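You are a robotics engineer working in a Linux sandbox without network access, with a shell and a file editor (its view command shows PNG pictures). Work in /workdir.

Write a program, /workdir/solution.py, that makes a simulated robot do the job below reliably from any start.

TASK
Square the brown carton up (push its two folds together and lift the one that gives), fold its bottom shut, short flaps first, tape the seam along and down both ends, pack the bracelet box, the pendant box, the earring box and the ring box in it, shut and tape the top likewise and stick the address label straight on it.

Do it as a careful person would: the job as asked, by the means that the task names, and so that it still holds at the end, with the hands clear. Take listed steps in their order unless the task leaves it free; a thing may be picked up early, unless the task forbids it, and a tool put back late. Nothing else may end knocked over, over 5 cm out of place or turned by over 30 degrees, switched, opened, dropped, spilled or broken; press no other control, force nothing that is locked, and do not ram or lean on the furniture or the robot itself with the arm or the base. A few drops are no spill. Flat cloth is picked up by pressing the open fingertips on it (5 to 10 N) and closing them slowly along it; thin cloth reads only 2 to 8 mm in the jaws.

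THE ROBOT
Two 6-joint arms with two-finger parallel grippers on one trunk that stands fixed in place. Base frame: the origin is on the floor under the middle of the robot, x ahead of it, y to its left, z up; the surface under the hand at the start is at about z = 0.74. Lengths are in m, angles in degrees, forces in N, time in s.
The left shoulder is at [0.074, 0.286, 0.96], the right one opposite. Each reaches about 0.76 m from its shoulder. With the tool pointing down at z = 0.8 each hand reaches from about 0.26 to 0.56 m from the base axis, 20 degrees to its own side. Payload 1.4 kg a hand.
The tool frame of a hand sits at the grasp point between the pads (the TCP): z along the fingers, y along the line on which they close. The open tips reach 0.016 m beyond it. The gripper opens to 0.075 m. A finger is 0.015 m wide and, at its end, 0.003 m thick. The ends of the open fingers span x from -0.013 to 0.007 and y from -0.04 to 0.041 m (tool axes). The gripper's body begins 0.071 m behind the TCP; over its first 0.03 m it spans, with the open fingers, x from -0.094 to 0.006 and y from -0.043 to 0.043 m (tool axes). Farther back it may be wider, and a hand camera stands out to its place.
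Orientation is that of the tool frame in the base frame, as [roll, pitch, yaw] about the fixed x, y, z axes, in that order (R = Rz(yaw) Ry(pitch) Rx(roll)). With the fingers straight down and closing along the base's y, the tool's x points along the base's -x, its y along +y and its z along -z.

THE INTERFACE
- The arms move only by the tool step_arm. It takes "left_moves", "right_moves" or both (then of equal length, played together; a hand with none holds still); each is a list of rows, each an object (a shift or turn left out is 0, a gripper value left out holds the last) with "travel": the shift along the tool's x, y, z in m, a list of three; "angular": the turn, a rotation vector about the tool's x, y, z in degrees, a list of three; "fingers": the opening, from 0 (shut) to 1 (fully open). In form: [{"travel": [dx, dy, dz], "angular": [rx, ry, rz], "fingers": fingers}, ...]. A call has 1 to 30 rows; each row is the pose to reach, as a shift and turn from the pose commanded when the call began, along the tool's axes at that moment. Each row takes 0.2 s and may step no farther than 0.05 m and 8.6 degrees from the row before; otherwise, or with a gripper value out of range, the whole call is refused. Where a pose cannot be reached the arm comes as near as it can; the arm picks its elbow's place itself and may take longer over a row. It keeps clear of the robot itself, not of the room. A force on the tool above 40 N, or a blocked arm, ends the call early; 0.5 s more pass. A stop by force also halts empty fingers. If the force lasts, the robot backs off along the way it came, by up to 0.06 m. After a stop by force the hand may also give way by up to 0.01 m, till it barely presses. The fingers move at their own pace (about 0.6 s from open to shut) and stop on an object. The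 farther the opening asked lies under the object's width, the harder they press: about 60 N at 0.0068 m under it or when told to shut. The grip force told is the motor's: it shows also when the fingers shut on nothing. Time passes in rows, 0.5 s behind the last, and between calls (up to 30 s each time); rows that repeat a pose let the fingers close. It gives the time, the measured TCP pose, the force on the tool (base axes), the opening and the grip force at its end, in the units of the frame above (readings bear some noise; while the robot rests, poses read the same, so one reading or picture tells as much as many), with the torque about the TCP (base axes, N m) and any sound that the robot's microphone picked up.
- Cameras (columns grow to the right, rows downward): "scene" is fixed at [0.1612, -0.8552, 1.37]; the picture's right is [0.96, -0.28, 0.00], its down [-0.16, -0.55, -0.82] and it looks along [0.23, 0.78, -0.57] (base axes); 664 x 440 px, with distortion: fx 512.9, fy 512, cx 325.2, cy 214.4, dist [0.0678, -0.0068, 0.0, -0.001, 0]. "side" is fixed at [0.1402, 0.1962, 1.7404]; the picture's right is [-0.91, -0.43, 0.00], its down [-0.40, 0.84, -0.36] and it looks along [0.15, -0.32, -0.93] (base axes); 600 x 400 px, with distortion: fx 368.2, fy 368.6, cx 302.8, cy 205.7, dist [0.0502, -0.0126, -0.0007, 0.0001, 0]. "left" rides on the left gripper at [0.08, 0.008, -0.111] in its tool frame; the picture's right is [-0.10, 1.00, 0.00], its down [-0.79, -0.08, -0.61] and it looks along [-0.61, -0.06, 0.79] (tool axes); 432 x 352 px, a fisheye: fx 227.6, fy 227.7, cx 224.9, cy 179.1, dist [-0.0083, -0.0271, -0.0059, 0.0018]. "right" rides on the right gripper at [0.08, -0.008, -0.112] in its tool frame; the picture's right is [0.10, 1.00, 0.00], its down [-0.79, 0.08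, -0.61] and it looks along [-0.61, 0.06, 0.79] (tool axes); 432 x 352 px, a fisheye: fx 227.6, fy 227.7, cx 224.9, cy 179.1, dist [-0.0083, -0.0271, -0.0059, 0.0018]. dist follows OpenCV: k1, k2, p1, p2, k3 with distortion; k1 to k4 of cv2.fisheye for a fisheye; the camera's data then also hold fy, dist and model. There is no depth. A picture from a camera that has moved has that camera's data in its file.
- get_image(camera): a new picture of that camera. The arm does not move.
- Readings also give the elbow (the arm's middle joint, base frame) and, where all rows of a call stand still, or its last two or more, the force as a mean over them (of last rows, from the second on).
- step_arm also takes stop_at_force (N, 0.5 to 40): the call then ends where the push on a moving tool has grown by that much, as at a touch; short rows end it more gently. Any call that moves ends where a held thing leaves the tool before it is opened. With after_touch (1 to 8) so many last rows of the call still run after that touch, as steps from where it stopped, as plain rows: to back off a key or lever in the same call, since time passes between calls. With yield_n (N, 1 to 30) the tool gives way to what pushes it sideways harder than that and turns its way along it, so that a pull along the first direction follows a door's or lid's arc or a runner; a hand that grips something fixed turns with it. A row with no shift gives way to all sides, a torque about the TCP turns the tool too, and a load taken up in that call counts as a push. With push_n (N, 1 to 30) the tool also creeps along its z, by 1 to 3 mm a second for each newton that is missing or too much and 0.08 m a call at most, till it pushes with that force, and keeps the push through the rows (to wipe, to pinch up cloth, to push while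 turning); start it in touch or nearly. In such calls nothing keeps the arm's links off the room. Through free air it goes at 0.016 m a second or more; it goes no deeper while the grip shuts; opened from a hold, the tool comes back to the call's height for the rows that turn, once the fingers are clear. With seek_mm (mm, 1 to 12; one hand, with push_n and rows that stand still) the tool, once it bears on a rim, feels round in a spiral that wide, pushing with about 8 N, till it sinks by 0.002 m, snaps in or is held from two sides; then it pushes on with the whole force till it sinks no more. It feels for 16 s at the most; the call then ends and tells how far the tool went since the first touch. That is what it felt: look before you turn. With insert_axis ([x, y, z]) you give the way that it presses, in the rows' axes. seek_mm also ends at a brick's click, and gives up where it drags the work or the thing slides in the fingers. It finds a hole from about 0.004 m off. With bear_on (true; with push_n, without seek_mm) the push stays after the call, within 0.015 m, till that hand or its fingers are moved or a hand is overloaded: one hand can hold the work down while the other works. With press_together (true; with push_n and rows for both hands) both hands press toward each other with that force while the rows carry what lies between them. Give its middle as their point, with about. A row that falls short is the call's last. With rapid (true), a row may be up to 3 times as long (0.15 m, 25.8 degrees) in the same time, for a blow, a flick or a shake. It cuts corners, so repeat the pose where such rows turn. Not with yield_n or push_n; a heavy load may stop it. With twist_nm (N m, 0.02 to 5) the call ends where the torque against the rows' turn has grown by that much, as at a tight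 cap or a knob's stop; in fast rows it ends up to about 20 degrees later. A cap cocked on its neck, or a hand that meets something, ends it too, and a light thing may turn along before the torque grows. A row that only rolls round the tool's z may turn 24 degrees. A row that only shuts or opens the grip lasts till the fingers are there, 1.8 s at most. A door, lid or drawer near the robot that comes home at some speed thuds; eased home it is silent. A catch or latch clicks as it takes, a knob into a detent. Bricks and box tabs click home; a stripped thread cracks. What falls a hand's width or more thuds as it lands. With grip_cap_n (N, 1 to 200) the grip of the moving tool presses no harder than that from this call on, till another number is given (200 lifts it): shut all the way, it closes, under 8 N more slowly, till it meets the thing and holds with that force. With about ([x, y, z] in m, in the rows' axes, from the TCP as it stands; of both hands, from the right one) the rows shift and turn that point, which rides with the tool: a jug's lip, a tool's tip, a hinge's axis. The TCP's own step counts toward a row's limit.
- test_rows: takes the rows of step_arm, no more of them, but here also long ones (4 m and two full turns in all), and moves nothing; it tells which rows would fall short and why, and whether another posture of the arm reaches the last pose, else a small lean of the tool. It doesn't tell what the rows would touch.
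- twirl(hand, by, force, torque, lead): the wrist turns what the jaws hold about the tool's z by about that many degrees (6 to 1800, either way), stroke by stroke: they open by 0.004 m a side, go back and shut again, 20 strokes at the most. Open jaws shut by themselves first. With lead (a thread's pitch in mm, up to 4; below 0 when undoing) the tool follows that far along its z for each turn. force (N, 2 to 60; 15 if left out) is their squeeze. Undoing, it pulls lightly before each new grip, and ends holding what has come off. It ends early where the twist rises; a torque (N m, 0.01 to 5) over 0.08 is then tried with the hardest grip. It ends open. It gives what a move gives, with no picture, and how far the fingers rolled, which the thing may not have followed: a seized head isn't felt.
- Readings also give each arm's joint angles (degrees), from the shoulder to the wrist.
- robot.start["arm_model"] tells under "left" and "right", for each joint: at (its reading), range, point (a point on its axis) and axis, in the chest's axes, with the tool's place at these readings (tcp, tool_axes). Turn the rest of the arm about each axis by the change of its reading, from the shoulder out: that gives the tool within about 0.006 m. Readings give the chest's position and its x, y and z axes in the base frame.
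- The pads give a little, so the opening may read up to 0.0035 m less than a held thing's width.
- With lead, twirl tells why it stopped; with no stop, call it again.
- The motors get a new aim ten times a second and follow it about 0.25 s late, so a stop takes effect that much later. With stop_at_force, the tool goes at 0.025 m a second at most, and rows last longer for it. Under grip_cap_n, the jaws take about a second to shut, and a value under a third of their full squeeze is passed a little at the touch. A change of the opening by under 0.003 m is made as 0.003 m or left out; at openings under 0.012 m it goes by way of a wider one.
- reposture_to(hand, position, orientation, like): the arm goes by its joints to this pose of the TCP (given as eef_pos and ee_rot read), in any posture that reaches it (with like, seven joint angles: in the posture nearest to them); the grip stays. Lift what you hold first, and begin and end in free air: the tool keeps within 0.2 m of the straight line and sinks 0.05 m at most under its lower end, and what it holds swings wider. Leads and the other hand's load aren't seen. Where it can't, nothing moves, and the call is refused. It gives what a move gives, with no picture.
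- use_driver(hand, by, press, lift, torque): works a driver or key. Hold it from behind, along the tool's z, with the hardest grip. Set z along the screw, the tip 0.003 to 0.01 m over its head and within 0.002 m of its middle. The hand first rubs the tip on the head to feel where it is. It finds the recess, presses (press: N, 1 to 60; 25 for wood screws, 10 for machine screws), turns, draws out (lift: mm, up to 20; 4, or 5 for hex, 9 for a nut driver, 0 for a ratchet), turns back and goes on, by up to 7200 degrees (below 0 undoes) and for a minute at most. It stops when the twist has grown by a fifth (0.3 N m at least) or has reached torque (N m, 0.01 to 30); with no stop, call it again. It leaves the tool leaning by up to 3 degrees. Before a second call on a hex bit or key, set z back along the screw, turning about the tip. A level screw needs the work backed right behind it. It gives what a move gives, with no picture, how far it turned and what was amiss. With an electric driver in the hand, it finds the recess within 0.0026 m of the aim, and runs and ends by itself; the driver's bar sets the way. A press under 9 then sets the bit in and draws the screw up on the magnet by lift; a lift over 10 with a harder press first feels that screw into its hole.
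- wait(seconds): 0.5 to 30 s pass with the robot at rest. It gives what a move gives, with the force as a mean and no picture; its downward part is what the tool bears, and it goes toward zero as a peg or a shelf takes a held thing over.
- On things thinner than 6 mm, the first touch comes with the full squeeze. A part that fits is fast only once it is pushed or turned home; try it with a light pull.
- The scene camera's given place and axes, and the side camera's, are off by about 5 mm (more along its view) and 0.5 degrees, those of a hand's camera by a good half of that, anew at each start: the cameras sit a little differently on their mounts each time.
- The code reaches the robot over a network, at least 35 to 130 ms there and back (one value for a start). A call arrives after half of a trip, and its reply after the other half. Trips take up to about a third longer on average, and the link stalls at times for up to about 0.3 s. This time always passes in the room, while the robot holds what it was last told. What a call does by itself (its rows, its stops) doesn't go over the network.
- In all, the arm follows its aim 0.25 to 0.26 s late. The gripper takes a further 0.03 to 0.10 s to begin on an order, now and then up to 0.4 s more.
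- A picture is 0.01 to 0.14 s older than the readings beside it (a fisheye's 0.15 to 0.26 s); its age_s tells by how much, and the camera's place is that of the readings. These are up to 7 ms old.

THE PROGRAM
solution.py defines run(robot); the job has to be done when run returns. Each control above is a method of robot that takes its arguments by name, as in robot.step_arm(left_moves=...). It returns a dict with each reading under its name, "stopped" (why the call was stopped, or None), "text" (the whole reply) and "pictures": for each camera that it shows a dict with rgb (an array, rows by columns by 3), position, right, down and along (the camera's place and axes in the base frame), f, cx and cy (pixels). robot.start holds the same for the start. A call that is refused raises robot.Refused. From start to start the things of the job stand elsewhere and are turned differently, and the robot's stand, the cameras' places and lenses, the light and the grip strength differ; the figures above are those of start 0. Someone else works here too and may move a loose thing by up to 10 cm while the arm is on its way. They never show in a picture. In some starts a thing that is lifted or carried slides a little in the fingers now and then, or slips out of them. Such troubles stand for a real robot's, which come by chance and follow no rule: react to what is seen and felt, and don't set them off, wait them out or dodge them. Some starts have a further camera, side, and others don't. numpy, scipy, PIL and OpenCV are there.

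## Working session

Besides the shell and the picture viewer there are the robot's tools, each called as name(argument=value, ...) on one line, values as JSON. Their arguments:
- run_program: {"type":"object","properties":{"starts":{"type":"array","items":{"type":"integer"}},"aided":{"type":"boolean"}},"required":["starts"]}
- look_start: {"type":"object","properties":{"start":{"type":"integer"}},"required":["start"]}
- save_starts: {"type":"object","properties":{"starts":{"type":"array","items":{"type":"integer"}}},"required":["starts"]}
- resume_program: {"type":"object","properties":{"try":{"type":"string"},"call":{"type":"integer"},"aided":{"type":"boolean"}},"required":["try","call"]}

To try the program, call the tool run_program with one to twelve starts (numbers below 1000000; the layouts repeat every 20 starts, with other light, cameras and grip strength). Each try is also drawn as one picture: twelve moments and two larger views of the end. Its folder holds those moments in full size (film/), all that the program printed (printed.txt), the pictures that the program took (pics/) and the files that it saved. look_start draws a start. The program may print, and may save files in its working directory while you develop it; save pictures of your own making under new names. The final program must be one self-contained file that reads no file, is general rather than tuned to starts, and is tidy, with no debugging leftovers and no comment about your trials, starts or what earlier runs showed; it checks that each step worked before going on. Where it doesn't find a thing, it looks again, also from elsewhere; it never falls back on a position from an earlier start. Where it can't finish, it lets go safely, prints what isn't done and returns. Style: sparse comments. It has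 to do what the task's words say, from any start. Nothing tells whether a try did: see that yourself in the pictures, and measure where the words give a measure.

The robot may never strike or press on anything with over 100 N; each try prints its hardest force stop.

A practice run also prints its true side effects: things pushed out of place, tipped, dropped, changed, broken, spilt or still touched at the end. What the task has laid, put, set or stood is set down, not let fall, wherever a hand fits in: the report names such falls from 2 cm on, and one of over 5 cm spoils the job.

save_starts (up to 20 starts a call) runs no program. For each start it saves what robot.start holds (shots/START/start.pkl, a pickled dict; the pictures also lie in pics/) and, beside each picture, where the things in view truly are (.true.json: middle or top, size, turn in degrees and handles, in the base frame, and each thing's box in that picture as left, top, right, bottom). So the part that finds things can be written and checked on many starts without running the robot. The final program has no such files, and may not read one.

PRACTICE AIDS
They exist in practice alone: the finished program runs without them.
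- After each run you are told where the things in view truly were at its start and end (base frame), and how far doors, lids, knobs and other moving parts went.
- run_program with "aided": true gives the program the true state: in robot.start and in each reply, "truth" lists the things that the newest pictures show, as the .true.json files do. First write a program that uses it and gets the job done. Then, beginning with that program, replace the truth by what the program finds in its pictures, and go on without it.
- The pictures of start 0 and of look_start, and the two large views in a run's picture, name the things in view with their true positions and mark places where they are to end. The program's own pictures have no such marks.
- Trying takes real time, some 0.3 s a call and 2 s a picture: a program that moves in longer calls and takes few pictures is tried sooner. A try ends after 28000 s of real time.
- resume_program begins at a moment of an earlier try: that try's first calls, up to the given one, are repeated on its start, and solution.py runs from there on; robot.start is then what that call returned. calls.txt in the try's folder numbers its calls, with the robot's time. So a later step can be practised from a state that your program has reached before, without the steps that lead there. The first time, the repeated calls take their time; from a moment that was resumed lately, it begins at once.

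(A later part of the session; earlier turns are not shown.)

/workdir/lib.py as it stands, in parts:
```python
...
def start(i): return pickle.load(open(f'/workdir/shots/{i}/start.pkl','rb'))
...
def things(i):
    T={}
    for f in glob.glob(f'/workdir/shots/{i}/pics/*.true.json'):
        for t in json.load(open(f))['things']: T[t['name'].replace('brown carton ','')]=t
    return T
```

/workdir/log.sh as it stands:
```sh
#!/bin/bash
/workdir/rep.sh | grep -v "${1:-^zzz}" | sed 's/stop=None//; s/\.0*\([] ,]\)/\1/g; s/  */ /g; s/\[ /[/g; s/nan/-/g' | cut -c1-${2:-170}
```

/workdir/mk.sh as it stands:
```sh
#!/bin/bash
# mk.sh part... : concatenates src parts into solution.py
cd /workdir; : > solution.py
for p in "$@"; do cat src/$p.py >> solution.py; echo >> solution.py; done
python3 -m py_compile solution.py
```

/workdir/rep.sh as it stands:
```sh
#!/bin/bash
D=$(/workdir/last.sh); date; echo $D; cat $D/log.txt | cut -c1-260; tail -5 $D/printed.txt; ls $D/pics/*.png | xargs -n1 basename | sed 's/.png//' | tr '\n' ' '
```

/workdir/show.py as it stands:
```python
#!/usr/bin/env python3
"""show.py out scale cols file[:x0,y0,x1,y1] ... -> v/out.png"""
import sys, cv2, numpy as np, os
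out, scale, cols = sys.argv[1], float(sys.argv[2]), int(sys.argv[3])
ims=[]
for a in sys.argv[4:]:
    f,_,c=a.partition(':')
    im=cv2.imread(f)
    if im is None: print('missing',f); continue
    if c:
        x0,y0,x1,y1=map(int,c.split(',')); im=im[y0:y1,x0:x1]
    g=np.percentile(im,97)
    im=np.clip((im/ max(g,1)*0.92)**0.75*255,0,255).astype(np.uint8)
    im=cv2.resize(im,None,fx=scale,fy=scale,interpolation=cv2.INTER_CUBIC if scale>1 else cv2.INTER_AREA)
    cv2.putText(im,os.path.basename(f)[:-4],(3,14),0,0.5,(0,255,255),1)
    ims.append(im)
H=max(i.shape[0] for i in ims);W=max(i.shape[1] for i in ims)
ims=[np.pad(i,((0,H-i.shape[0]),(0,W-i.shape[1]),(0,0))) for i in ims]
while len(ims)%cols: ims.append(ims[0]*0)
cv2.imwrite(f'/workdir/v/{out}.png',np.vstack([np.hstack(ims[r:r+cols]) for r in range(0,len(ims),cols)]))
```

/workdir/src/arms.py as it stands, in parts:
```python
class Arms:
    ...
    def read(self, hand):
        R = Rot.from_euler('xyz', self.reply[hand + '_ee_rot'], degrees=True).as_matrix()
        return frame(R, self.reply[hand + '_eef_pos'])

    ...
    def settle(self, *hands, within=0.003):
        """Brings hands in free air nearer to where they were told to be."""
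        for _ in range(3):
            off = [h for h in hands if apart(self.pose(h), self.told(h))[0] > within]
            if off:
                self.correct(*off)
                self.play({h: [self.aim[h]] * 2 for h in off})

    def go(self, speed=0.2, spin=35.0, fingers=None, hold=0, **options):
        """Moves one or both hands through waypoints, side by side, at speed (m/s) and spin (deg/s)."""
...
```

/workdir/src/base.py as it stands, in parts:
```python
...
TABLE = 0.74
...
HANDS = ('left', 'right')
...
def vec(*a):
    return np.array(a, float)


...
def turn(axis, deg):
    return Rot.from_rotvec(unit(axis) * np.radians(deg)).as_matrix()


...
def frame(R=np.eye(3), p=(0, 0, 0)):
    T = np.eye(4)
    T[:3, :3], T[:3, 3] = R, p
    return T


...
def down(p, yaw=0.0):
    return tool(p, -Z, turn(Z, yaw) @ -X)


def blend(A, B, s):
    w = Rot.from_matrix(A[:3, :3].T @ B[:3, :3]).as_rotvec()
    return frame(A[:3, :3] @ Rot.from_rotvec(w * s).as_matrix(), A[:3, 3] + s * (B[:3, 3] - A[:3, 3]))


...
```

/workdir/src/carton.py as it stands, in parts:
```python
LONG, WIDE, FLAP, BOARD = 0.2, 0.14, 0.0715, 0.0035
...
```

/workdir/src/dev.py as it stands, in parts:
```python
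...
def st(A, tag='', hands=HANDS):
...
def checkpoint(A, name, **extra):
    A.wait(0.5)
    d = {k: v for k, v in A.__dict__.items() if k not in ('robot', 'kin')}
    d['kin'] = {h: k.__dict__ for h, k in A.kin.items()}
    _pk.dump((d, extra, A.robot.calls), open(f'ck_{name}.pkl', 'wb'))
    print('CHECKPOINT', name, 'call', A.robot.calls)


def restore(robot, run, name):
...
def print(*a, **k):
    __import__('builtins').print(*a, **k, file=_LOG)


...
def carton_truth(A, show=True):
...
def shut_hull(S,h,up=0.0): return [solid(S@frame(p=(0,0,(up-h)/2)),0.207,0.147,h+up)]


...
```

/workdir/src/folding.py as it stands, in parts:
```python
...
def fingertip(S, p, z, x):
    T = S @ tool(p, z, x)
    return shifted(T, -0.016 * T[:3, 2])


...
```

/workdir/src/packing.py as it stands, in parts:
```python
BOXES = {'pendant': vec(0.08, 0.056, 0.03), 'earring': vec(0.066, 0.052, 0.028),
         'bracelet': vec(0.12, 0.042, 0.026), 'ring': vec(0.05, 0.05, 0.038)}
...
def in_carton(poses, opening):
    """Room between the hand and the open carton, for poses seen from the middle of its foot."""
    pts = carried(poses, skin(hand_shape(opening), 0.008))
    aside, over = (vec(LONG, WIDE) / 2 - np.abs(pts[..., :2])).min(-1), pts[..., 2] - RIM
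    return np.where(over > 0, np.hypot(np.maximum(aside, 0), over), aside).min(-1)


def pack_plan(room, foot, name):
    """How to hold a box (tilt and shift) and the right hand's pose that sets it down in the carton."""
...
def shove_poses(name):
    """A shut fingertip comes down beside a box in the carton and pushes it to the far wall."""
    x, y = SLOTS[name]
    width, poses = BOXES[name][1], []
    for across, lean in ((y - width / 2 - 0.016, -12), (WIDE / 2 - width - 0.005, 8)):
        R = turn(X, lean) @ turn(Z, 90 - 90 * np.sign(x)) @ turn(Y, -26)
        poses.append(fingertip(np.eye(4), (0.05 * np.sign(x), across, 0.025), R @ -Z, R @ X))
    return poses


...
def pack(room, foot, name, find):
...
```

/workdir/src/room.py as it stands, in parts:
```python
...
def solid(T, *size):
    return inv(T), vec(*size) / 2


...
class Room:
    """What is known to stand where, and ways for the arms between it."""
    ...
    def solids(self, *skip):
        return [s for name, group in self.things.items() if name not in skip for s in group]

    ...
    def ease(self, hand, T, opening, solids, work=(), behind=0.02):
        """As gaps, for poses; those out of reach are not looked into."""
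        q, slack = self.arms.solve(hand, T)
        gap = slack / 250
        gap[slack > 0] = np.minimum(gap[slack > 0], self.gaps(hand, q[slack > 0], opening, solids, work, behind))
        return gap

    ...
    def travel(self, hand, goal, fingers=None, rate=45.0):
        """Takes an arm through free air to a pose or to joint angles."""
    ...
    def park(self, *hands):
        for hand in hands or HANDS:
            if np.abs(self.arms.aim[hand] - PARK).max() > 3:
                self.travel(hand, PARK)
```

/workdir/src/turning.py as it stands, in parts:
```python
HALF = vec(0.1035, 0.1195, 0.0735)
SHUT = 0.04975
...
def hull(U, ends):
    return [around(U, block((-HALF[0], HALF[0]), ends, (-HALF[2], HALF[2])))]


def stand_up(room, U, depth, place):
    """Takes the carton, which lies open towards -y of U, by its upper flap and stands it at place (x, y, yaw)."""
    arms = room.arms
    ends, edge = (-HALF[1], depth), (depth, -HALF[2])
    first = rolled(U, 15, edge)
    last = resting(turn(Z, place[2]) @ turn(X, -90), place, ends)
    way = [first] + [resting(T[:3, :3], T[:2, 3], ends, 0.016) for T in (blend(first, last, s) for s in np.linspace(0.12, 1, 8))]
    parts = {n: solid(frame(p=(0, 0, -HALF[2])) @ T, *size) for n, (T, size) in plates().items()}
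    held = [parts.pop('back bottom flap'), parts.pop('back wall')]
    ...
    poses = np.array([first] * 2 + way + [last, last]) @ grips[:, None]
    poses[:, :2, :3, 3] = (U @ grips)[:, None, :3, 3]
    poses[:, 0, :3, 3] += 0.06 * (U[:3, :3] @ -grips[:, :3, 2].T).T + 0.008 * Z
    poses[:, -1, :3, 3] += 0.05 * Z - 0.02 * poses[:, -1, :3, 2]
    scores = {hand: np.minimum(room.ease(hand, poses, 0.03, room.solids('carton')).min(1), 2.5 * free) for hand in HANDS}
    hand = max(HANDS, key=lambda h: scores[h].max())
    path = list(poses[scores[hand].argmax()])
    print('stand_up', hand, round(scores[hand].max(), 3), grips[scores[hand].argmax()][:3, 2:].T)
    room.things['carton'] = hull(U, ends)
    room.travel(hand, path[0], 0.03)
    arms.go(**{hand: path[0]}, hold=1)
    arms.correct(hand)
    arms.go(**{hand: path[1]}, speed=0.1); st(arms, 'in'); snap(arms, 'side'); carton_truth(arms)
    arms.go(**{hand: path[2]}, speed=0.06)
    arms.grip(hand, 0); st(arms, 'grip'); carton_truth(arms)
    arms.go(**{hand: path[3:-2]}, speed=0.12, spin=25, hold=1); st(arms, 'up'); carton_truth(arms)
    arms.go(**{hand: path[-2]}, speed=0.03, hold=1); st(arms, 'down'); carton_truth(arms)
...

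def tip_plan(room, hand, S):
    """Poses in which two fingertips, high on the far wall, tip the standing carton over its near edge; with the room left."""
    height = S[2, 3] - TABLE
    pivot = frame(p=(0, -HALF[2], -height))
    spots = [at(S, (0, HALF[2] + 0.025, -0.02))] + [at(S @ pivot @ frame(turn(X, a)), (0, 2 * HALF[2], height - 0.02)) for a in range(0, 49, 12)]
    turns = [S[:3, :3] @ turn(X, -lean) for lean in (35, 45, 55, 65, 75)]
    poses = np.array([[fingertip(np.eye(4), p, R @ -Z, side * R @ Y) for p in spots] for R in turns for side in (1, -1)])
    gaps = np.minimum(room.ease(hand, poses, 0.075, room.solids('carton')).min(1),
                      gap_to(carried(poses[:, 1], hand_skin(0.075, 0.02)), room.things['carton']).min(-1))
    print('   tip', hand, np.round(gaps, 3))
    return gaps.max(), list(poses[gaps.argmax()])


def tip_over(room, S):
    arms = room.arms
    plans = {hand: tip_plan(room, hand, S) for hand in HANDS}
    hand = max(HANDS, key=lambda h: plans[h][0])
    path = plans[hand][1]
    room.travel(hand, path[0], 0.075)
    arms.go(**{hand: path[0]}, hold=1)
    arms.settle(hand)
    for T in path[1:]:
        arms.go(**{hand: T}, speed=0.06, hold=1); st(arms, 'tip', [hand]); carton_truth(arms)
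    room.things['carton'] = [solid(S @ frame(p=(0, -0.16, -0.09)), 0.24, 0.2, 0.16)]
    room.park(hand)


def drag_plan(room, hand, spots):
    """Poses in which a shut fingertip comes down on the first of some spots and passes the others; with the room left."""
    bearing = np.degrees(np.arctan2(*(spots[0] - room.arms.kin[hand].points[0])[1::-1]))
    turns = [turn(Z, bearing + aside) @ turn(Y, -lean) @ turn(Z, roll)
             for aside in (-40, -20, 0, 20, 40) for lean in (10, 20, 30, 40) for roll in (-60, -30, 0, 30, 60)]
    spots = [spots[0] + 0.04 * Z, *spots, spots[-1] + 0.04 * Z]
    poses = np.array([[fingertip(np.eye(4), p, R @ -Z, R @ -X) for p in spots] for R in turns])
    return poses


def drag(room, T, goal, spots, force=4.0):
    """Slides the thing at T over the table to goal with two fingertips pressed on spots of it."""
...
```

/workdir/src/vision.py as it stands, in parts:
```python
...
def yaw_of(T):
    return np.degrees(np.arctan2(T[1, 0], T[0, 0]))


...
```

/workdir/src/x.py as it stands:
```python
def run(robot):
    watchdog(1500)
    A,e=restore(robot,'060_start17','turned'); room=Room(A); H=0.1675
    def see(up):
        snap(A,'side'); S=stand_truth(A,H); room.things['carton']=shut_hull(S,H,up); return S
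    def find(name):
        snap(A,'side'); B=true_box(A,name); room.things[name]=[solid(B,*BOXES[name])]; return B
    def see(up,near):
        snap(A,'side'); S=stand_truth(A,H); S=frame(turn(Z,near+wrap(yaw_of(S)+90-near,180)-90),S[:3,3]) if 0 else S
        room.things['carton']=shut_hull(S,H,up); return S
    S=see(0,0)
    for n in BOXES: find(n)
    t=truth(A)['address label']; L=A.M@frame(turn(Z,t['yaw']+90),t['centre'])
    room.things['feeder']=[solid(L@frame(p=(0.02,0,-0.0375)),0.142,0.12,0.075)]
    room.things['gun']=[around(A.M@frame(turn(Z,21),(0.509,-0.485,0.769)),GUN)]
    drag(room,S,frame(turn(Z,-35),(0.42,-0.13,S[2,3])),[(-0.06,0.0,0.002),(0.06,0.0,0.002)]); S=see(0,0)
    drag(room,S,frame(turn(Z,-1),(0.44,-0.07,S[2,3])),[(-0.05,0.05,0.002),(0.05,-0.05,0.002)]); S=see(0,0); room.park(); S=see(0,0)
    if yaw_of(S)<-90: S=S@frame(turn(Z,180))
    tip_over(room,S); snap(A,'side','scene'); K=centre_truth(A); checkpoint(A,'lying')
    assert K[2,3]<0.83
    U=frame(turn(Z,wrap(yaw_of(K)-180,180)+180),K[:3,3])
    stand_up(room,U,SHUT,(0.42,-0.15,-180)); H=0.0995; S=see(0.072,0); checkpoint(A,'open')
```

```bash
cd /workdir && cat > t.py <<'E'
exec(open('lib.py').read())
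for p in ('turning','folding','taping','packing'): exec(open(f'src/{p}.py').read())
class R0: start=start(0); Refused=Exception
A,e=restore(R0,'060_start17','turned'); room=Room(A); print=P
for across,leans in ((-0.034,(-6,-9,-12,-15)),(0.009,(0,4,8))):
  for x in (-0.065,-0.055,-0.045,-0.035,-0.02,0,0.02):
    best=[]
    for lean in leans:
      for tilt in range(0,50,3):
        for yaw in (-10,0,10):
          R=turn(X,lean)@turn(Z,180+yaw)@turn(Y,-tilt)
          best.append((round(float(in_carton(fingertip(np.eye(4),(x,across,0.026),R@-Z,R@X),0.0)),4),lean,tilt,yaw))
    P(across,x,max(best))
foot=frame(turn(Z,-65),(0.42,-0.15,TABLE))
for n in BOXES: P(pack_plan(room,foot,n)[1][:3,3])
E
python3 t.py
```

```text
-0.034 -0.065 (0.0035, -6, 27, 10)
-0.034 -0.055 (0.0041, -6, 24, 10)
-0.034 -0.045 (0.0025, -6, 21, 10)
-0.034 -0.035 (0.0044, -15, 18, 0)
-0.034 -0.02 (0.0039, -12, 12, 0)
-0.034 0 (0.0001, -9, 3, 0)
-0.034 0.02 (-0.014, -6, 0, 0)
0.009 -0.065 (0.0063, 0, 27, 0)
0.009 -0.055 (0.0069, 0, 24, 0)
0.009 -0.045 (0.0049, 0, 21, 0)
0.009 -0.035 (0.0047, 0, 18, 0)
0.009 -0.02 (0.0039, 8, 12, 0)
0.009 0 (0.0001, 8, 3, 0)
0.009 0.02 (-0.014, 8, 0, 0)
pack_plan pendant (21, 0, 8) 0.0053 40
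[-0.0413  0.0081  0.0486]
pack_plan earring (21, -0.006, 8) 0.0072 36
[0.0383 0.0082 0.048 ]
pack_plan bracelet (17, 0, 12) 0.0049 21
[-0.0273 -0.0174  0.0485]
pack_plan ring (25, 0, 16) 0.0051 19
[ 0.0552 -0.0122  0.0512]
```

```bash
cd /workdir && python3 - <<'E'
s=open('src/packing.py').read()
s=s.replace("((y - width / 2 - 0.016, -12), (WIDE / 2 - width - 0.005, 8))","((y - width / 2 - 0.016, -14), (WIDE / 2 - width - 0.005, 3))").replace("turn(Y, -26)","turn(Y, -18.5)").replace("(0.05 * np.sign(x), across, 0.025)","(0.037 * np.sign(x), across, 0.026)")
open('src/packing.py','w').write(s)
s=open('src/x.py').read()
s=s.replace("(0.42,-0.15,-180)","(0.41,-0.15,-245)")
s+='''    for n in BOXES:
        S=see(0.072,0)
        pack(room,frame(S[:3,:3],(*S[:2,3],TABLE)),n,find); room.park()
    S=see(0.072,0); checkpoint(A,'packed')
'''
open('src/x.py','w').write(s)
E
./mk.sh base arms vision survey room carton turning folding taping packing dev x
```

```text
(no output)
```

resume_program(try="060_start17", call=336, aided=true)

```text
start 17: the program crashed; ended at 635 s after 51 calls; force stops 0; side effects: none; picture: runs/070_start17/film.png
truly, at the start (base frame, m): brown carton middle [0.468, -0.131, 0.742], turned -91.0 degrees; bracelet box middle [0.666, -0.05, 0.753], turned 44.0 degrees; brown carton inside top [0.426, -0.131, 0.813], turned -91.0 degrees; pendant box middle [0.543, 0.116, 0.755], turned 130.0 degrees; earring box middle [0.398, 0.126, 0.754], turned -22.0 degrees; ring box middle [0.356, 0.236, 0.759], turned -83.0 degrees; address label middle [0.639, 0.101, 0.815], turned -88.0 degrees; brown carton front bottom flap middle [0.384, -0.13, 0.742], turned to 0.0 degrees (shut 90.0, open 0.0); brown carton left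 bottom flap middle [0.389, -0.1, 0.748], turned to 0.0 degrees (shut 90.0, open 0.0); brown carton back bottom flap middle [0.382, -0.27, 0.751], turned to 0.0 degrees (shut 90.0, open 0.0); care box middle [0.475, 0.455, 0.755], turned -90.0 degrees; brown carton left wall middle [0.469, -0.101, 0.748], turned to 2.0 degrees (shut 90.0, open 0.0); brown carton right bottom flap middle [0.386, -0.3, 0.744], turned to -0.0 degrees (shut 90.0, open 0.0); brown carton back wall middle [0.466, -0.271, 0.751], turned to 178.0 degrees (shut 90.0, open 0.0); brown carton right wall middle [0.466, -0.302, 0.744], turned to 2.0 degrees (shut 90.0, open 0.0); brown carton left top flap middle [0.549, -0.103, 0.748], turned to 0.0 degrees (shut 90.0, open 0.0)
truly, at the end (base frame, m): brown carton middle [0.401, -0.192, 0.859], turned -17.0 degrees; bracelet box middle [0.666, -0.05, 0.753], turned 44.0 degrees; brown carton inside top [0.422, -0.123, 0.901], turned -17.0 degrees; pendant box middle [0.543, 0.116, 0.755], turned 130.0 degrees; earring box middle [0.398, 0.126, 0.754], turned -22.0 degrees; ring box middle [0.356, 0.236, 0.759], turned -83.0 degrees; address label middle [0.639, 0.101, 0.815], turned -88.0 degrees; brown carton front bottom flap middle [0.412, -0.158, 0.907], turned to 90.2 degrees (shut 90.0, open 0.0); care box middle [0.475, 0.455, 0.755], turned -90.0 degrees; brown carton left bottom flap middle [0.361, -0.107, 0.903], turned to 89.9 degrees (shut 90.0, open 0.0); brown carton front top flap middle [0.401, -0.192, 0.775], turned to -0.3 degrees (shut 90.0, open 0.0); brown carton left wall middle [0.327, -0.095, 0.859], turned to 87.3 degrees (shut 90.0, open 0.0); red tape gun middle [0.504, -0.478, 0.769], turned 31.0 degrees; brown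 carton right bottom flap middle [0.489, -0.141, 0.903], turned to 89.9 degrees (shut 90.0, open 0.0); brown carton back bottom flap middle [0.438, -0.09, 0.907], turned to 90.2 degrees (shut 90.0, open 0.0); brown carton left top flap middle [0.327, -0.095, 0.779], turned to -0.0 degrees (shut 90.0, open 0.0)
truly, parts that move: brown carton front bottom flap turns from 90 (shut) to 0 (open) degrees: 0 at the start, 0 to 90.2 on the way, 90.2 at the end; brown carton left bottom flap turns from 90 (shut) to 0 (open) degrees: 0 at the start, 0 to 89.9 on the way, 89.9 at the end; brown carton back bottom flap turns from 90 (shut) to 0 (open) degrees: 0 at the start, 0 to 90.3 on the way, 90.2 at the end; brown carton left wall turns from 90 (shut) to 0 (open) degrees: 2 at the start, 2 to 87.3 on the way, 87.3 at the end; brown carton right bottom flap turns from 90 (shut) to 0 (open) degrees: -0 at the start, -0 to 89.9 on the way, 89.9 at the end; brown carton back wall turns from 90 (shut) to 0 (open) degrees: 178 at the start, 92.7 to 178 on the way, 92.7 at the end; brown carton right wall turns from 90 (shut) to 0 (open) degrees: 2 at the start, 2 to 87.3 on the way, 87.3 at the end; brown carton left top flap turns from 90 (shut) to 0 (open) degrees: 0 at the start, 0 to 0 on the way, -0 at the end
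Traceback (most recent call last):
  File "solution.py", line 1424, in run
    assert K[2,3]<0.83
           ^^^^^^^^^^^
AssertionError
```

```bash
cd /workdir; ./log.sh 'route' 150
```

```text
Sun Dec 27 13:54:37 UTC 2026
/workdir/runs/070_start17
 carton c[0.39 -0.153 0.859] rpy[-89.9 0 -77.2] skew 87 bot[90.1, 89.9, 90.2, 89.9] top[-0.7, -0, -, -] n9 err0.3
drag left 0.03979636962872989 [0.2136 -0.2671 -0.9397]
drag right 0.035408891434840654 [0.294 0.4044 -0.866 ]
[579.4] on | l p[0.374 -0.093 0.928] lag[0 0 3] 0.2d F[-1 2 6] w0 | r p[0.398 -0.221 0.926] lag[-2 0 2] 0.3d F[-1 -1 11] w0.0
 carton c[0.391 -0.152 0.859] rpy[-89.9 -0 -77.1] skew 87 bot[90.2, 89.9, 90.2, 89.9] top[-, -0, -, -0] n10 err0.7
[580.6] drag | l p[0.378 -0.094 0.928] lag[7 -4 3] 1.9d F[9 -8 6] w0 | r p[0.411 -0.217 0.927] lag[-6 -6 3] 2.0d F[-9 -5 6] w0.0
 carton c[0.399 -0.152 0.859] rpy[-90 0 -74.8] skew 87 bot[90.2, 89.9, 90.2, 89.9] top[-, -0, -, -0] n10 err0.6
[581.8] drag | l p[0.376 -0.092 0.927] lag[7 -4 3] 1.8d F[8 -6 4] w0 | r p[0.424 -0.208 0.926] lag[-10 -9 3] 2.5d F[-10 -4 6] w0.0
 carton c[0.403 -0.147 0.859] rpy[-90.1 -0 -71.3] skew 87 bot[90.2, 89.9, 90.2, 89.9] top[-, -0, -, -0] n10 err0.5
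[583] drag | l p[0.376 -0.092 0.928] lag[9 -3 3] 1.9d F[8 -7 5] w0 | r p[0.438 -0.198 0.926] lag[-12 -12 3] 3.4d F[-10 -5 6] w0.0
 carton c[0.411 -0.139 0.859] rpy[-90 -0 -66] skew 87 bot[90.2, 89.9, 90.2, 89.9] top[-, -0, -, -0] n10 err0.5
[584.2] drag | l p[0.376 -0.091 0.929] lag[9 0 5] 2.0d F[-6 8 1] w0 | r p[0.455 -0.183 0.926] lag[-10 -12 3] 3.1d F[-10 -6 6] w0.0
 carton c[0.42 -0.129 0.859] rpy[-90.1 0 -57.8] skew 87 bot[90.2, 89.9, 90.2, 89.9] top[-, -0, -, -0] n10 err0.5
 carton c[0.424 -0.121 0.859] rpy[-90 0 -52.4] skew 87 bot[90.2, 89.9, 90.3, 89.9] top[-, -0, -, -0] n10 err0.5
 carton c[0.424 -0.121 0.859] rpy[-90 0 -52.4] skew 87 bot[90.2, 89.9, 90.3, 89.9] top[-, -0, -, -0] n10 err0.5
drag left 0.03639966857408404 [0.2247 -0.4466 -0.866 ]
drag right 0.02832988143567581 [0.3543 0.5363 -0.766 ]
[597.9] on | l p[0.43 -0.044 0.927] lag[-1 3 4] 0.4d F[2 -1 8] w0 | r p[0.412 -0.2 0.925] lag[1 2 3] 0.8d F[0 0 10] w0.0
 carton c[0.425 -0.12 0.859] rpy[-90 -0 -52.3] skew 87 bot[90.2, 89.9, 90.2, 89.9] top[-1.6, -, -, -0] n10 err0.7
[599.1] drag | l p[0.433 -0.034 0.927] lag[14 -1 3] 3.2d F[8 -7 4] w0 | r p[0.428 -0.191 0.926] lag[-3 -2 4] 1.0d F[-9 -2 6] w0.0
 carton c[0.435 -0.111 0.859] rpy[-89.9 -0 -48.1] skew 87 bot[90.2, 89.9, 90.2, 89.9] top[-3.8, -, -, -0] n10 err0.6
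[600.5] drag | l p[0.421 -0.025 0.926] lag[14 -2 3] 2.9d F[9 -5 5] w0 | r p[0.447 -0.176 0.926] lag[-3 -3 4] 1.1d F[-9 -4 5] w0.0
 carton c[0.441 -0.097 0.859] rpy[-90.1 -0.1 -38.8] skew 87 bot[90.2, 89.9, 90.2, 89.9] top[-3.4, -, -, -0] n10 err0.4
[601.9] drag | l p[0.411 -0.018 0.926] lag[14 -2 2] 2.6d F[8 -4 5] w0 | r p[0.466 -0.157 0.926] lag[-1 -5 4] 0.8d F[-10 -4 5] w0.0
 carton c[0.447 -0.083 0.859] rpy[-90 -0.1 -28.4] skew 87 bot[90.2, 89.9, 90.2, 89.9] top[-3.1, -, -, -0] n10 err0.5
[603.4] drag | l p[0.403 -0.013 0.926] lag[16 -1 3] 2.9d F[9 -4 5] w0 | r p[0.486 -0.136 0.927] lag[2 -7 5] 1.1d F[-9 -4 5] w0.0
 carton c[0.452 -0.068 0.859] rpy[-90 -0 -17.4] skew 87 bot[90.2, 89.9, 90.2, 89.9] top[-3, -, -, -0] n10 err0.6
 carton c[0.448 -0.064 0.859] rpy[-89.9 -0 -13.9] skew 87 bot[90.2, 89.9, 90.2, 89.9] top[-0.9, -, -, -0] n10 err0.4
 carton c[0.448 -0.064 0.859] rpy[-89.9 -0 -13.9] skew 87 bot[90.2, 89.9, 90.2, 89.9] top[-0.9, -, -, -0] n10 err0.4
 carton c[0.448 -0.064 0.859] rpy[-89.9 -0 -13.9] skew 87 bot[90.2, 89.9, 90.2, 89.9] top[-0.9, -, -, -] n8 err0.5
 tip left [-0.122 0.01 -0.038 0.006 0.034 -0.007 0.036 -0.034 0.038 -0.087]
 tip right [-0.393 -0.588 -0.504 -0.679 -0.607 -0.758 -0.699 -0.821 -0.775 -0.865]
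[621.9] tip | l p[0.473 0.024 0.886] lag[0 3 -6] 1.0d F[13 2 -1] w74.9
 carton c[0.448 -0.064 0.859] rpy[-90 -0 -13.9] skew 87 bot[90.2, 89.9, 90.2, 89.9] top[-, -, 1.7, -0] n10 err0.4
[623.5] tip | l p[0.466 -0.008 0.909] lag[2 3 -10] 1.8d F[10 2 -2] w74.9
 carton c[0.44 -0.092 0.859] rpy[-89.9 0 -14.7] skew 87 bot[90.2, 89.9, 90.2, 89.9] top[-, -, 1.1, -0] n10 err0.5
[625] tip | l p[0.457 -0.047 0.927] lag[2 2 -12] 1.9d F[11 -1 0] w74.9
 carton c[0.432 -0.119 0.859] rpy[-90.1 -0 -15.4] skew 87 bot[90.2, 89.9, 90.2, 89.9] top[-, -0, 0.9, -] n10 err0.6
[626.6] tip | l p[0.447 -0.088 0.935] lag[2 1 -15] 2.0d F[2 0 -4] w74.9
 carton c[0.432 -0.119 0.859] rpy[-90.1 -0 -15.4] skew 87 bot[90.2, 89.9, 90.2, 89.9] top[-, -0, 0.9, -] n10 err0.6
[628.2] tip | l p[0.437 -0.129 0.946] lag[3 3 -6] 1.4d F[-10 7 0] w74.9
 carton c[0.432 -0.119 0.859] rpy[-90.1 0.1 -15.5] skew 87 bot[90.2, 89.9, 90.2, 89.9] top[-0.3, -, 0.9, -] n10 err0.6
 carton c[0.432 -0.119 0.859] rpy[-90 0.1 -15.5] skew 87 bot[90.2, 89.9, 90.2, 89.9] top[-0.3, -, -, -] n8 err0.6
CHECKPOINT lying call 387
 File "solution.py", line 1424, in run
 assert K[2,3]<0.83
 ^^^^^^^^^^^
AssertionError
396_side 397_side 398_side 399_side 400_side 414_side 430_side 433_side 446_side 447_scene 
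```

```bash
cd /workdir && python3 - <<'E'
s=open('src/turning.py').read()
a=s.index('def tip_plan'); b=s.index('def drag_plan')
new='''def tip_plan(room, hand, S):
    """Poses in which two fingertips, pressed on the carton's top, draw it over its near edge and let it slide down."""
    pivot = S @ frame(p=(0, -HALF[2], TABLE - S[2, 3]))
    touch = vec(0, 0.024, S[2, 3] - TABLE)
    spots = [touch + 0.03 * Z] + [turn(X, a) @ touch for a in (0, 10, 20, 29, 37)] + [(0, -0.085, 0.125), (0, -0.09, 0.095), (0, -0.13, 0.12)]
    turns = [turn(X, lean) for lean in (45, 40, 50, 35, 55)]
    poses = np.array([[fingertip(pivot, p, R @ -Z, side * R @ Y) for p in spots] for R in turns for side in (1, -1)])
    gaps = np.minimum(room.ease(hand, poses, 0.055, room.solids('carton')).min(1), 0.02)
    print('   tip', hand, np.round(gaps, 3))
    return gaps.max(), list(poses[gaps.argmax()])


def tip_over(room, S):
    arms = room.arms
    plans = {hand: tip_plan(room, hand, S) for hand in HANDS}
    hand = max(HANDS, key=lambda h: plans[h][0])
    path = plans[hand][1]
    room.travel(hand, path[0], 0.055)
    arms.go(**{hand: blend(path[0], path[1], 0.5)}, speed=0.05, hold=1)
    arms.settle(hand)
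    arms.go(**{hand: path[1]}, speed=0.04, hold=2, push={hand: -4 * Z})
    for T, force in zip(path[2:], (4, 4, 3, 2, 0, 0, 0)):
        arms.go(**{hand: T}, speed=0.04, push={hand: -force * Z}); st(arms, 'tip', [hand]); carton_truth(arms)
    room.things['carton'] = [solid(S @ frame(p=(0, -0.06, -0.09)), 0.22, 0.2, 0.16)]
    room.park(hand)


'''
s=s[:a]+new+s[b:]
open('src/turning.py','w').write(s)
s=open('src/x.py').read()
a=s.index("    drag(room,S,frame(turn(Z,-35)"); b=s.index("    tip_over")
s=s[:a]+"    drag(room,S,frame(turn(Z,-20),(0.44,-0.16,S[2,3])),[(-0.06,0.035,0.002),(0.06,-0.035,0.002)]); S=see(0,0); room.park(); S=see(0,0)\n    if yaw_of(S)<-90: S=S@frame(turn(Z,180))\n"+s[b:]
open('src/x.py','w').write(s)
E
cat > t.py <<'E'
exec(open('lib.py').read())
for p in ('turning','folding','taping','packing'): exec(open(f'src/{p}.py').read())
class R0: start=start(0); Refused=Exception
A,e=restore(R0,'060_start17','turned'); room=Room(A); print=P
for x,y,yaw in ((.43,-.17,-40),(.38,-.17,-40),(.38,-.17,-30),(.40,-.14,-50)):
    S=frame(turn(Z,yaw),(x,y,TABLE+.1675)); room.things['carton']=shut_hull(S,.1675)
    for h in HANDS: tip_plan(room,h,S)
src=open('src/turning.py').read(); src=src[src.index('def stand_up'):src.index("    room.things['carton'] = hull(U, ends)")]
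exec(src)
for x,y,yaw in ((.37,-.24,140),(.32,-.24,140),(.37,-.22,130),(.33,-.25,150)):
  for place in ((.38,-.15,115),(.38,-.15,90)):
    P(x,y,yaw,place,end=' '); stand_up(room,frame(turn(Z,yaw),(x,y,TABLE+.0735)),SHUT,place)
E
python3 t.py; ./mk.sh base arms vision survey room carton turning folding taping packing dev x
```

```text
   tip left [-1.056 -0.906 -1.012 -0.855 -1.099 -0.958 -0.967 -0.803 -1.141 -1.01 ]
   tip right [-0.057  0.002 -0.056  0.016 -0.061 -0.    -0.057  0.02  -0.067 -0.007]
   tip left [-1.031 -0.869 -0.985 -0.815 -1.076 -0.924 -0.938 -0.761 -1.118 -0.977]
   tip right [-0.049 -0.023 -0.05  -0.01  -0.05  -0.025 -0.053  0.003 -0.054 -0.031]
   tip left [-1.254 -1.057 -1.201 -0.994 -1.304 -1.12  -1.146 -0.929 -1.35  -1.18 ]
   tip right [-0.009  0.002 -0.006  0.015 -0.008 -0.    -0.003  0.02  -0.01  -0.005]
   tip left [-0.67  -0.557 -0.634 -0.516 -0.706 -0.598 -0.599 -0.477 -0.741 -0.64 ]
   tip right [-0.153 -0.023 -0.152 -0.01  -0.157 -0.036 -0.151  0.004 -0.162 -0.04 ]
0.37 -0.24 140 (0.38, -0.15, 115) stand_up left 0.061 [[-0.5     0.866   0.    ]
 [ 0.015  -0.104   0.0717]]
0.37 -0.24 140 (0.38, -0.15, 90) stand_up left 0.061 [[-0.5     0.866   0.    ]
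 [ 0.03   -0.104   0.0717]]
0.32 -0.24 140 (0.38, -0.15, 115) stand_up left 0.064 [[-0.342   0.9397  0.    ]
 [ 0.06   -0.104   0.0717]]
0.32 -0.24 140 (0.38, -0.15, 90) stand_up left 0.061 [[-0.5     0.866   0.    ]
 [ 0.015  -0.104   0.0717]]
0.37 -0.22 130 (0.38, -0.15, 115) stand_up left 0.052 [[-0.5     0.866   0.    ]
 [ 0.03   -0.104   0.0717]]
0.37 -0.22 130 (0.38, -0.15, 90) stand_up left 0.05 [[-0.5     0.866   0.    ]
 [ 0.06   -0.104   0.0717]]
0.33 -0.25 150 (0.38, -0.15, 115) stand_up left 0.063 [[-0.342   0.9397  0.    ]
 [ 0.06   -0.104   0.0717]]
0.33 -0.25 150 (0.38, -0.15, 90) stand_up left 0.063 [[-0.342   0.9397  0.    ]
 [ 0.06   -0.104   0.0717]]
```

resume_program(try="060_start17", call=336, aided=true)

```text
start 17: the program ran to its end; ended at 916 s after 215 calls; force stops 0; side effects: none; picture: runs/071_start17/film.png
truly, at the start (base frame, m): brown carton middle [0.468, -0.131, 0.742], turned -91.0 degrees; bracelet box middle [0.666, -0.05, 0.753], turned 44.0 degrees; brown carton inside top [0.426, -0.131, 0.813], turned -91.0 degrees; pendant box middle [0.543, 0.116, 0.755], turned 130.0 degrees; earring box middle [0.398, 0.126, 0.754], turned -22.0 degrees; ring box middle [0.356, 0.236, 0.759], turned -83.0 degrees; address label middle [0.639, 0.101, 0.815], turned -88.0 degrees; brown carton front bottom flap middle [0.384, -0.13, 0.742], turned to 0.0 degrees (shut 90.0, open 0.0); brown carton left bottom flap middle [0.389, -0.1, 0.748], turned to 0.0 degrees (shut 90.0, open 0.0); brown carton back bottom flap middle [0.382, -0.27, 0.751], turned to 0.0 degrees (shut 90.0, open 0.0); care box middle [0.475, 0.455, 0.755], turned -90.0 degrees; brown carton left wall middle [0.469, -0.101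, 0.748], turned to 2.0 degrees (shut 90.0, open 0.0); brown carton right bottom flap middle [0.386, -0.3, 0.744], turned to -0.0 degrees (shut 90.0, open 0.0); brown carton back wall middle [0.466, -0.271, 0.751], turned to 178.0 degrees (shut 90.0, open 0.0); brown carton right wall middle [0.466, -0.302, 0.744], turned to 2.0 degrees (shut 90.0, open 0.0); brown carton left top flap middle [0.549, -0.103, 0.748], turned to 0.0 degrees (shut 90.0, open 0.0)
truly, at the end (base frame, m): brown carton middle [0.468, -0.119, 0.79], turned -66.0 degrees; bracelet box middle [0.36, -0.133, 0.768], turned 115.0 degrees; brown carton inside top [0.403, -0.149, 0.748], turned -66.0 degrees; pendant box middle [0.401, -0.097, 0.762], turned -154.0 degrees; earring box middle [0.444, -0.187, 0.761], turned 23.0 degrees; ring box middle [0.405, -0.213, 0.772], turned -147.0 degrees; address label middle [0.639, 0.101, 0.815], turned -88.0 degrees; brown carton back top flap middle [0.34, -0.185, 0.874], turned to -0.3 degrees (shut 90.0, open 0.0); brown carton right top flap middle [0.446, -0.244, 0.87], turned to -0.0 degrees (shut 90.0, open 0.0); brown carton right wall middle [0.446, -0.245, 0.79], turned to 87.3 degrees (shut 90.0, open 0.0); care box middle [0.475, 0.455, 0.755], turned -90.0 degrees; brown carton back wall middle [0.34, -0.184, 0.79], turned to 92.7 degrees (shut 90.0, open 0.0); red tape gun middle [0.504, -0.478, 0.769], turned 31.0 degrees; brown carton right bottom flap middle [0.43, -0.213, 0.746], turned to 89.7 degrees (shut 90.0, open 0.0); brown carton front top flap middle [0.468, -0.119, 0.874], turned to -0.1 degrees (shut 90.0, open 0.0); brown carton back bottom flap middle [0.372, -0.17, 0.742], turned to 89.9 degrees (shut 90.0, open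 0.0)
truly, parts that move: brown carton front bottom flap turns from 90 (shut) to 0 (open) degrees: 0 at the start, 0 to 90.2 on the way, 90 at the end; brown carton left bottom flap turns from 90 (shut) to 0 (open) degrees: 0 at the start, 0 to 89.9 on the way, 89.7 at the end; brown carton back bottom flap turns from 90 (shut) to 0 (open) degrees: 0 at the start, 0 to 90.2 on the way, 89.9 at the end; brown carton left wall turns from 90 (shut) to 0 (open) degrees: 2 at the start, 2 to 87.3 on the way, 87.3 at the end; brown carton right bottom flap turns from 90 (shut) to 0 (open) degrees: -0 at the start, -0 to 89.9 on the way, 89.7 at the end; brown carton back wall turns from 90 (shut) to 0 (open) degrees: 178 at the start, 92.7 to 178 on the way, 92.7 at the end; brown carton right wall turns from 90 (shut) to 0 (open) degrees: 2 at the start, 2 to 87.3 on the way, 87.3 at the end; brown carton left top flap turns from 90 (shut) to 0 (open) degrees: 0 at the start, 0 to 0 on the way, -0 at the end
```

```bash
cd /workdir; ./log.sh 'route\|drag' 150 | sed 's/skew.*//'
```

```text
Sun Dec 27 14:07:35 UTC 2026
/workdir/runs/071_start17
 carton c[0.39 -0.153 0.859] rpy[-89.9 0 -77.2] 
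[580.3] on | l p[0.41 -0.08 0.928] lag[1 2 5] 0.4d F[4 -3 10] w0 | r p[0.364 -0.225 0.925] lag[-1 0 0] 0.6d F[1 -1 9] w0.0
 carton c[0.392 -0.153 0.859] rpy[-90 -0 -77.2] 
 carton c[0.395 -0.152 0.859] rpy[-90.1 0 -77.1] 
 carton c[0.413 -0.154 0.859] rpy[-90.1 0 -67.9] 
 carton c[0.432 -0.152 0.859] rpy[-90.1 -0.1 -56.3] 
 carton c[0.45 -0.15 0.859] rpy[-89.9 -0 -46.6] 
 carton c[0.45 -0.149 0.859] rpy[-90 -0 -40.1] 
 carton c[0.45 -0.149 0.859] rpy[-90 -0 -40.1] 
 carton c[0.45 -0.149 0.859] rpy[-90 0 -40] 
 tip left [-0.985 -0.845 -0.943 -0.797 -1.026 -0.894 -0.9 -0.749 -1.066 -0.944]
 tip right [-0.078 0.02 -0.075 0.02 -0.083 0.012 -0.074 0.02 -0.091 0.006]
[601.9] tip | r p[0.399 -0.216 0.925] lag[3 4 4] 1.5d F[6 2 4] w55.4
 carton c[0.439 -0.163 0.868] rpy[-82 0 -39.9] 
[603.3] tip | r p[0.378 -0.239 0.921] lag[1 2 3] 0.8d F[6 0 4] w55.4
 carton c[0.423 -0.182 0.876] rpy[-71.1 -0 -39.8] 
[604.7] tip | r p[0.359 -0.262 0.912] lag[-1 -1 1] 0.5d F[5 0 4] w55.4
 carton c[0.407 -0.201 0.879] rpy[-60.6 0 -39.9] 
[605.9] tip | r p[0.343 -0.279 0.897] lag[-3 -1 -3] 1.0d F[6 0 0] w55.4
 carton c[0.392 -0.219 0.877] rpy[-49 0 -40.6] 
[607.1] tip | r p[0.342 -0.28 0.875] lag[-3 0 -3] 1.3d F[1 1 4] w55.4
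 carton c[0.387 -0.224 0.814] rpy[-0.1 0 -42.4] 
[608.5] tip | r p[0.338 -0.282 0.844] lag[-3 2 -4] 1.0d F[1 1 4] w55.4
 carton c[0.387 -0.224 0.814] rpy[-0.1 0 -42.4] 
[610.3] tip | r p[0.315 -0.316 0.874] lag[0 -1 1] 0.5d F[0 3 -4] w55.4
 carton c[0.387 -0.224 0.814] rpy[-0.1 0 -42.4] 
 carton c[0.387 -0.224 0.814] rpy[-0.1 -0 -42.5] 
CHECKPOINT lying call 373
stand_up left 0.061 [[-0.5 0.866 0 ]
 [0.045 -0.104 0.0717]]
[621.6] in | l p[0.425 -0.115 0.883] lag[-1 4 -3] 1.6d F[-8 6 2] w30 | r p[0.306 -0.389 0.995] lag[1 0 -1] 0.4d F[-6 3 -3] w55.4
 carton c[0.387 -0.224 0.814] rpy[-0 0.1 -42.3] 
[624.3] grip | l p[0.398 -0.149 0.911] lag[0 2 -9] 1.2d F[7 -4 -2] w2.6 | r p[0.306 -0.39 0.995] lag[1 0 -2] 0.5d F[-5 2 -4] w55.4
 carton c[0.385 -0.229 0.82 ] rpy[8.8 0.2 -40.7] 
[628.3] up | l p[0.324 -0.134 0.887] lag[-2 6 -22] 3.7d F[7 -10 0] w2.6 | r p[0.306 -0.389 0.995] lag[1 0 -1] 0.5d F[-4 2 -3] w55.4
 carton c[0.406 -0.144 0.795] rpy[88.5 1 -65.4] 
[629.7] down | l p[0.326 -0.136 0.88 ] lag[0 4 -14] 2.5d F[3 -2 5] w2.6 | r p[0.306 -0.39 0.995] lag[0 0 -1] 0.5d F[-4 3 -2] w55.4
 carton c[0.41 -0.146 0.79 ] rpy[89.9 0 -64.9] 
 carton c[0.41 -0.146 0.79 ] rpy[90 0.1 -64.9] 
CHECKPOINT open call 386
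 carton c[0.41 -0.146 0.79 ] rpy[90 0.1 -64.9] 
pack_plan pendant (21, 0, 8) 0.0053 39
pendant direct [-1.0026 -0.2482]
relay 66 (np.float64(0.010847857277868675), 'left') [0.3 0.15 0.755] -45.00000000000002
[649.7] at | l p[0.548 0.117 0.778] lag[3 -1 9] 0.9d F[1 1 3] w74.9
[650.5] grip | l p[0.548 0.117 0.777] lag[3 -1 8] 1.1d F[-2 2 3] w60.1
[652.3] lifted | l p[0.541 0.116 0.83 ] lag[0 2 -7] 1.3d F[0 1 -6] w54.8
[661.4] put | l p[0.306 0.148 0.779] lag[2 2 10] 0.7d F[-1 1 8] w54.8
pendant direct [-0.1365 0.0118]
[675.7] at | r p[0.314 0.145 0.772] lag[2 0 3] 0.5d F[0 0 4] w74.9
[676.5] grip | r p[0.312 0.145 0.769] lag[1 0 0] 0.5d F[0 0 3] w60.1
[678.3] lifted | r p[0.314 0.138 0.828] lag[-2 -2 -10] 1.2d F[0 2 -5] w54.5
[684.8] down | r p[0.395 -0.111 0.879] lag[1 0 0] 0.5d F[0 0 2] w54.5
[686.7] down | r p[0.4 -0.109 0.817] lag[-2 -1 -1] 0.5d F[1 2 2] w54.5
[688.3] in | r p[0.405 -0.107 0.792] lag[4 1 3] 1.1d F[0 0 4] w54.5
 carton [-0 1] -0 pendant [-49 15 44] y-0 t9
 carton [-0 1] -0 pendant [-48 17 22] y-0 t0
shove [0.0037 0.0038]
 TEXT 423 the right forearm leant on something, up to 6 N
 TEXT 424 the right forearm leant on something, up to 9 N
 TEXT 425 the right forearm leant on something, up to 10 N
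 TEXT 426 the right forearm leant on something, up to 16 N
[699.9] shoved | r p[0.404 -0.117 0.796] lag[-1 0 14] 0.7d F[6 -1 7] w0.0
 carton [-1 1] -0 pendant [-53 21 22] y1 t0
 TEXT 427 the right forearm leant on something, up to 7 N
 TEXT 428 the right forearm leant on something, up to 7 N
 carton [-1 1] -0 pendant [-52 22 22] y1 t0
 carton c[0.411 -0.145 0.79 ] rpy[90 0 -65.3] 
pack_plan earring (21, -0.006, 8) 0.0072 37
earring direct [-0.1662 -0.5917]
relay 164 (np.float64(0.013833059785709284), 'left') [0.36 0.12 0.754] 165.0
[715.8] at | l p[0.406 0.129 0.772] lag[2 -1 4] 0.5d F[0 0 3] w74.6
[717.2] grip | l p[0.407 0.129 0.772] lag[2 -1 4] 0.6d F[-1 0 6] w50.8
[719] lifted | l p[0.406 0.131 0.835] lag[2 1 -3] 0.7d F[0 1 -4] w50.2
[728.1] put | l p[0.361 0.12 0.772] lag[1 0 4] 0.3d F[-1 0 6] w50.2
earring direct [-0.2129 0.0273]
[743.6] at | r p[0.353 0.123 0.768] lag[-2 1 1] 0.4d F[-1 1 3] w74.9
[744.5] grip | r p[0.354 0.123 0.77 ] lag[-1 1 3] 0.2d F[-6 -12 2] w55.4
[746.3] lifted | r p[0.348 0.12 0.827] lag[1 -4 -8] 1.1d F[1 -2 -5] w50.5
[752.8] down | r p[0.43 -0.181 0.877] lag[1 1 -1] 0.6d F[0 1 3] w50.5
[754.6] down | r p[0.435 -0.181 0.817] lag[-1 -1 -1] 0.5d F[1 -1 3] w50.5
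[756.2] in | r p[0.441 -0.176 0.792] lag[5 3 4] 1.2d F[0 0 5] w50.5
 carton [0 1] 0 pendant [-52 21 23] y1 t1 earring [49 18 41] y0 t11
 TEXT 464 the right forearm leant on something, up to 4 N
 carton [0 1] 0 pendant [-52 21 22] y1 t0 earring [48 21 21] y-2 t0
shove [0.0037 0.0038]
 TEXT 467 the right forearm leant on something, up to 7 N
 TEXT 468 the right forearm leant on something, up to 8 N
 TEXT 469 the right forearm leant on something, up to 13 N
 TEXT 470 the right forearm leant on something, up to 15 N
[769.3] shoved | r p[0.443 -0.17 0.792] lag[6 2 11] 1.9d F[4 5 3] w0.0
 carton [0 3] 0 pendant [-51 22 23] y1 t2 earring [50 23 22] y-2 t2
 TEXT 471 the right forearm leant on something, up to 5 N
 TEXT 472 the right forearm leant on something, up to 7 N
 carton [0 1] 0 pendant [-51 22 22] y1 t0 earring [49 24 21] y-2 t0
 carton c[0.412 -0.145 0.79 ] rpy[90 -0 -64.9] 
pack_plan bracelet (17, 0, 12) 0.0049 22
bracelet direct [-0.1499 -0.9861]
relay 154 (np.float64(0.0037275219579807842), 'right') [0.33 0.12 0.753] 135.0
[789.2] at | r p[0.665 -0.052 0.76 ] lag[-2 -1 0] 0.7d F[-9 -4 4] w74.9
[791.6] grip | r p[0.666 -0.049 0.76 ] lag[-1 1 -1] 0.3d F[-10 -4 5] w40.9
[793.4] lifted | r p[0.649 -0.061 0.806] lag[-7 0 -18] 1.7d F[14 4 -4] w40.9
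[802.2] put | r p[0.337 0.113 0.762] lag[-2 2 2] 0.6d F[3 1 3] w40.9
bracelet direct [0.0276 -0.0479]
[821.3] at | r p[0.333 0.119 0.766] lag[3 0 1] 0.6d F[2 -1 3] w74.9
[822.6] grip | r p[0.33 0.117 0.765] lag[-1 -2 0] 0.4d F[-1 -1 1] w49.8
[824.5] lifted | r p[0.331 0.114 0.825] lag[-4 -1 -9] 1.3d F[-1 1 -5] w40.9
[832.5] down | r p[0.402 -0.124 0.878] lag[0 -1 -1] 0.5d F[1 -1 3] w40.9
[834.3] down | r p[0.39 -0.131 0.818] lag[3 -1 0] 0.3d F[-8 -3 1] w40.9
 TEXT 503 the right forearm leant on something, up to 7 N
[835.9] in | r p[0.403 -0.124 0.803] lag[16 6 14] 4.6d F[0 -1 7] w40.9
 carton [-0 3] 0 pendant [-51 22 25] y1 t3 earring [49 23 24] y-2 t3 bracelet [-32 3 55] y-1 t6
 TEXT 506 the right forearm leant on something, up to 8 N
 TEXT 507 the right forearm leant on something, up to 9 N
 carton [0 -0] 0 pendant [-52 21 22] y1 t0 earring [49 22 21] y-1 t0 bracelet [-35 -48 32] y-0 t123
 carton [0 0] 0 pendant [-52 21 22] y1 t0 earring [49 22 21] y-1 t0 bracelet [-35 -48 32] y-0 t123
 carton c[0.413 -0.145 0.79 ] rpy[90 -0.1 -65 ] 
pack_plan ring (25, 0, 16) 0.0051 19
ring direct [-0.8333 -0.039 -0.0812 -0.7243]
relay 384 (np.float64(0.014), 'left') [0.3 0.12 0.759] 59.99999999999999
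[851.7] at | l p[0.361 0.241 0.776] lag[0 2 -2] 1.0d F[0 1 3] w74.9
[853] grip | l p[0.362 0.241 0.776] lag[1 2 -2] 0.8d F[5 0 1] w49.5
[854.7] lifted | l p[0.366 0.241 0.848] lag[5 1 0] 0.8d F[1 1 -4] w48.5
[866.4] put | l p[0.3 0.121 0.78 ] lag[0 1 2] 0.7d F[2 0 9] w48.5
ring direct [-0.2462 0.0227 -0.4094 -0.0086]
[885.7] at | r p[0.307 0.122 0.783] lag[0 1 6] 0.8d F[0 -1 3] w74.9
[887] grip | r p[0.307 0.121 0.783] lag[-1 0 7] 0.2d F[-9 -8 3] w49.5
[888.8] lifted | r p[0.311 0.115 0.839] lag[-4 -2 -6] 1.0d F[-1 1 -4] w48.5
[900] down | r p[0.437 -0.197 0.882] lag[-1 0 1] 0.4d F[-1 1 2] w48.5
 TEXT 540 the right forearm leant on something, up to 5 N
[901.9] down | r p[0.431 -0.198 0.827] lag[5 5 6] 2.1d F[-9 -4 2] w48.5
 TEXT 541 the right forearm leant on something, up to 14 N
[903.5] in | r p[0.447 -0.189 0.816] lag[21 14 25] 7.0d F[-4 -1 12] w48.5
 carton [-0 2] 0 pendant [-51 22 24] y1 t3 earring [49 23 23] y-1 t3 bracelet [-35 -46 37] y-0 t120 ring [56 15 59] y-89 t9
 TEXT 544 the right forearm leant on something, up to 16 N
 TEXT 545 the right forearm leant on something, up to 17 N
 carton [0 1] 0 pendant [-51 20 22] y2 t0 earring [49 23 21] y-1 t0 bracelet [-35 -32 28] y1 t90 ring [57 0 55] y90 t11
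 carton [0 0] 0 pendant [-51 20 22] y2 t0 earring [49 23 21] y-1 t0 bracelet [-35 -32 28] y1 t90 ring [57 -24 32] y-81 t88
 carton c[0.413 -0.145 0.79 ] rpy[89.9 -0.1 -64.7] 
CHECKPOINT packed call 551
396_side 397_side 398_side 399_side 400_side 415_side 419_side 431_side 432_scene 437_side 445_side 447_side 448_side 467_side 479_right 480_side 491_
```

```bash
cd /workdir && ls runs/071_start17/pics | grep png | tr '\n' ' '; ls runs/071_start17/film; ls runs/071_start17/pics | grep -c true
```

```text
396_side.png 397_side.png 398_side.png 399_side.png 400_side.png 415_side.png 419_side.png 431_side.png 432_scene.png 437_side.png 445_side.png 447_side.png 448_side.png 467_side.png 479_right.png 480_side.png 491_right.png 492_side.png 494_side.png 495_side.png 512_side.png 524_right.png 525_side.png 537_right.png 538_side.png 540_side.png 541_side.png 557_side.png 569_right.png 570_side.png 575_right.png 576_side.png 578_side.png 579_side.png 593_side.png 609_right.png 610_side.png 614_right.png 615_side.png 617_side.png 00_564s.png
01_595s.png
02_614s.png
03_646s.png
04_682s.png
05_719s.png
06_719s.png
07_757s.png
08_798s.png
09_841s.png
10_886s.png
11_916s.png
0
```

```bash
cd /workdir && P=runs/071_start17/pics; ./show.py a 2.4 3 $P/480_side.png:220,130,440,310 $P/570_side.png:220,130,440,310 $P/610_side.png:220,130,440,310 $P/479_right.png:110,60,330,240 $P/492_side.png:220,130,440,310 $P/617_side.png:220,130,440,310; cp v/a.png v/b.png;  ./show.py a 1.3 2 runs/071_start17/film/07_757s.png runs/071_start17/film/04_682s.png
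```

```text
(no output)
```

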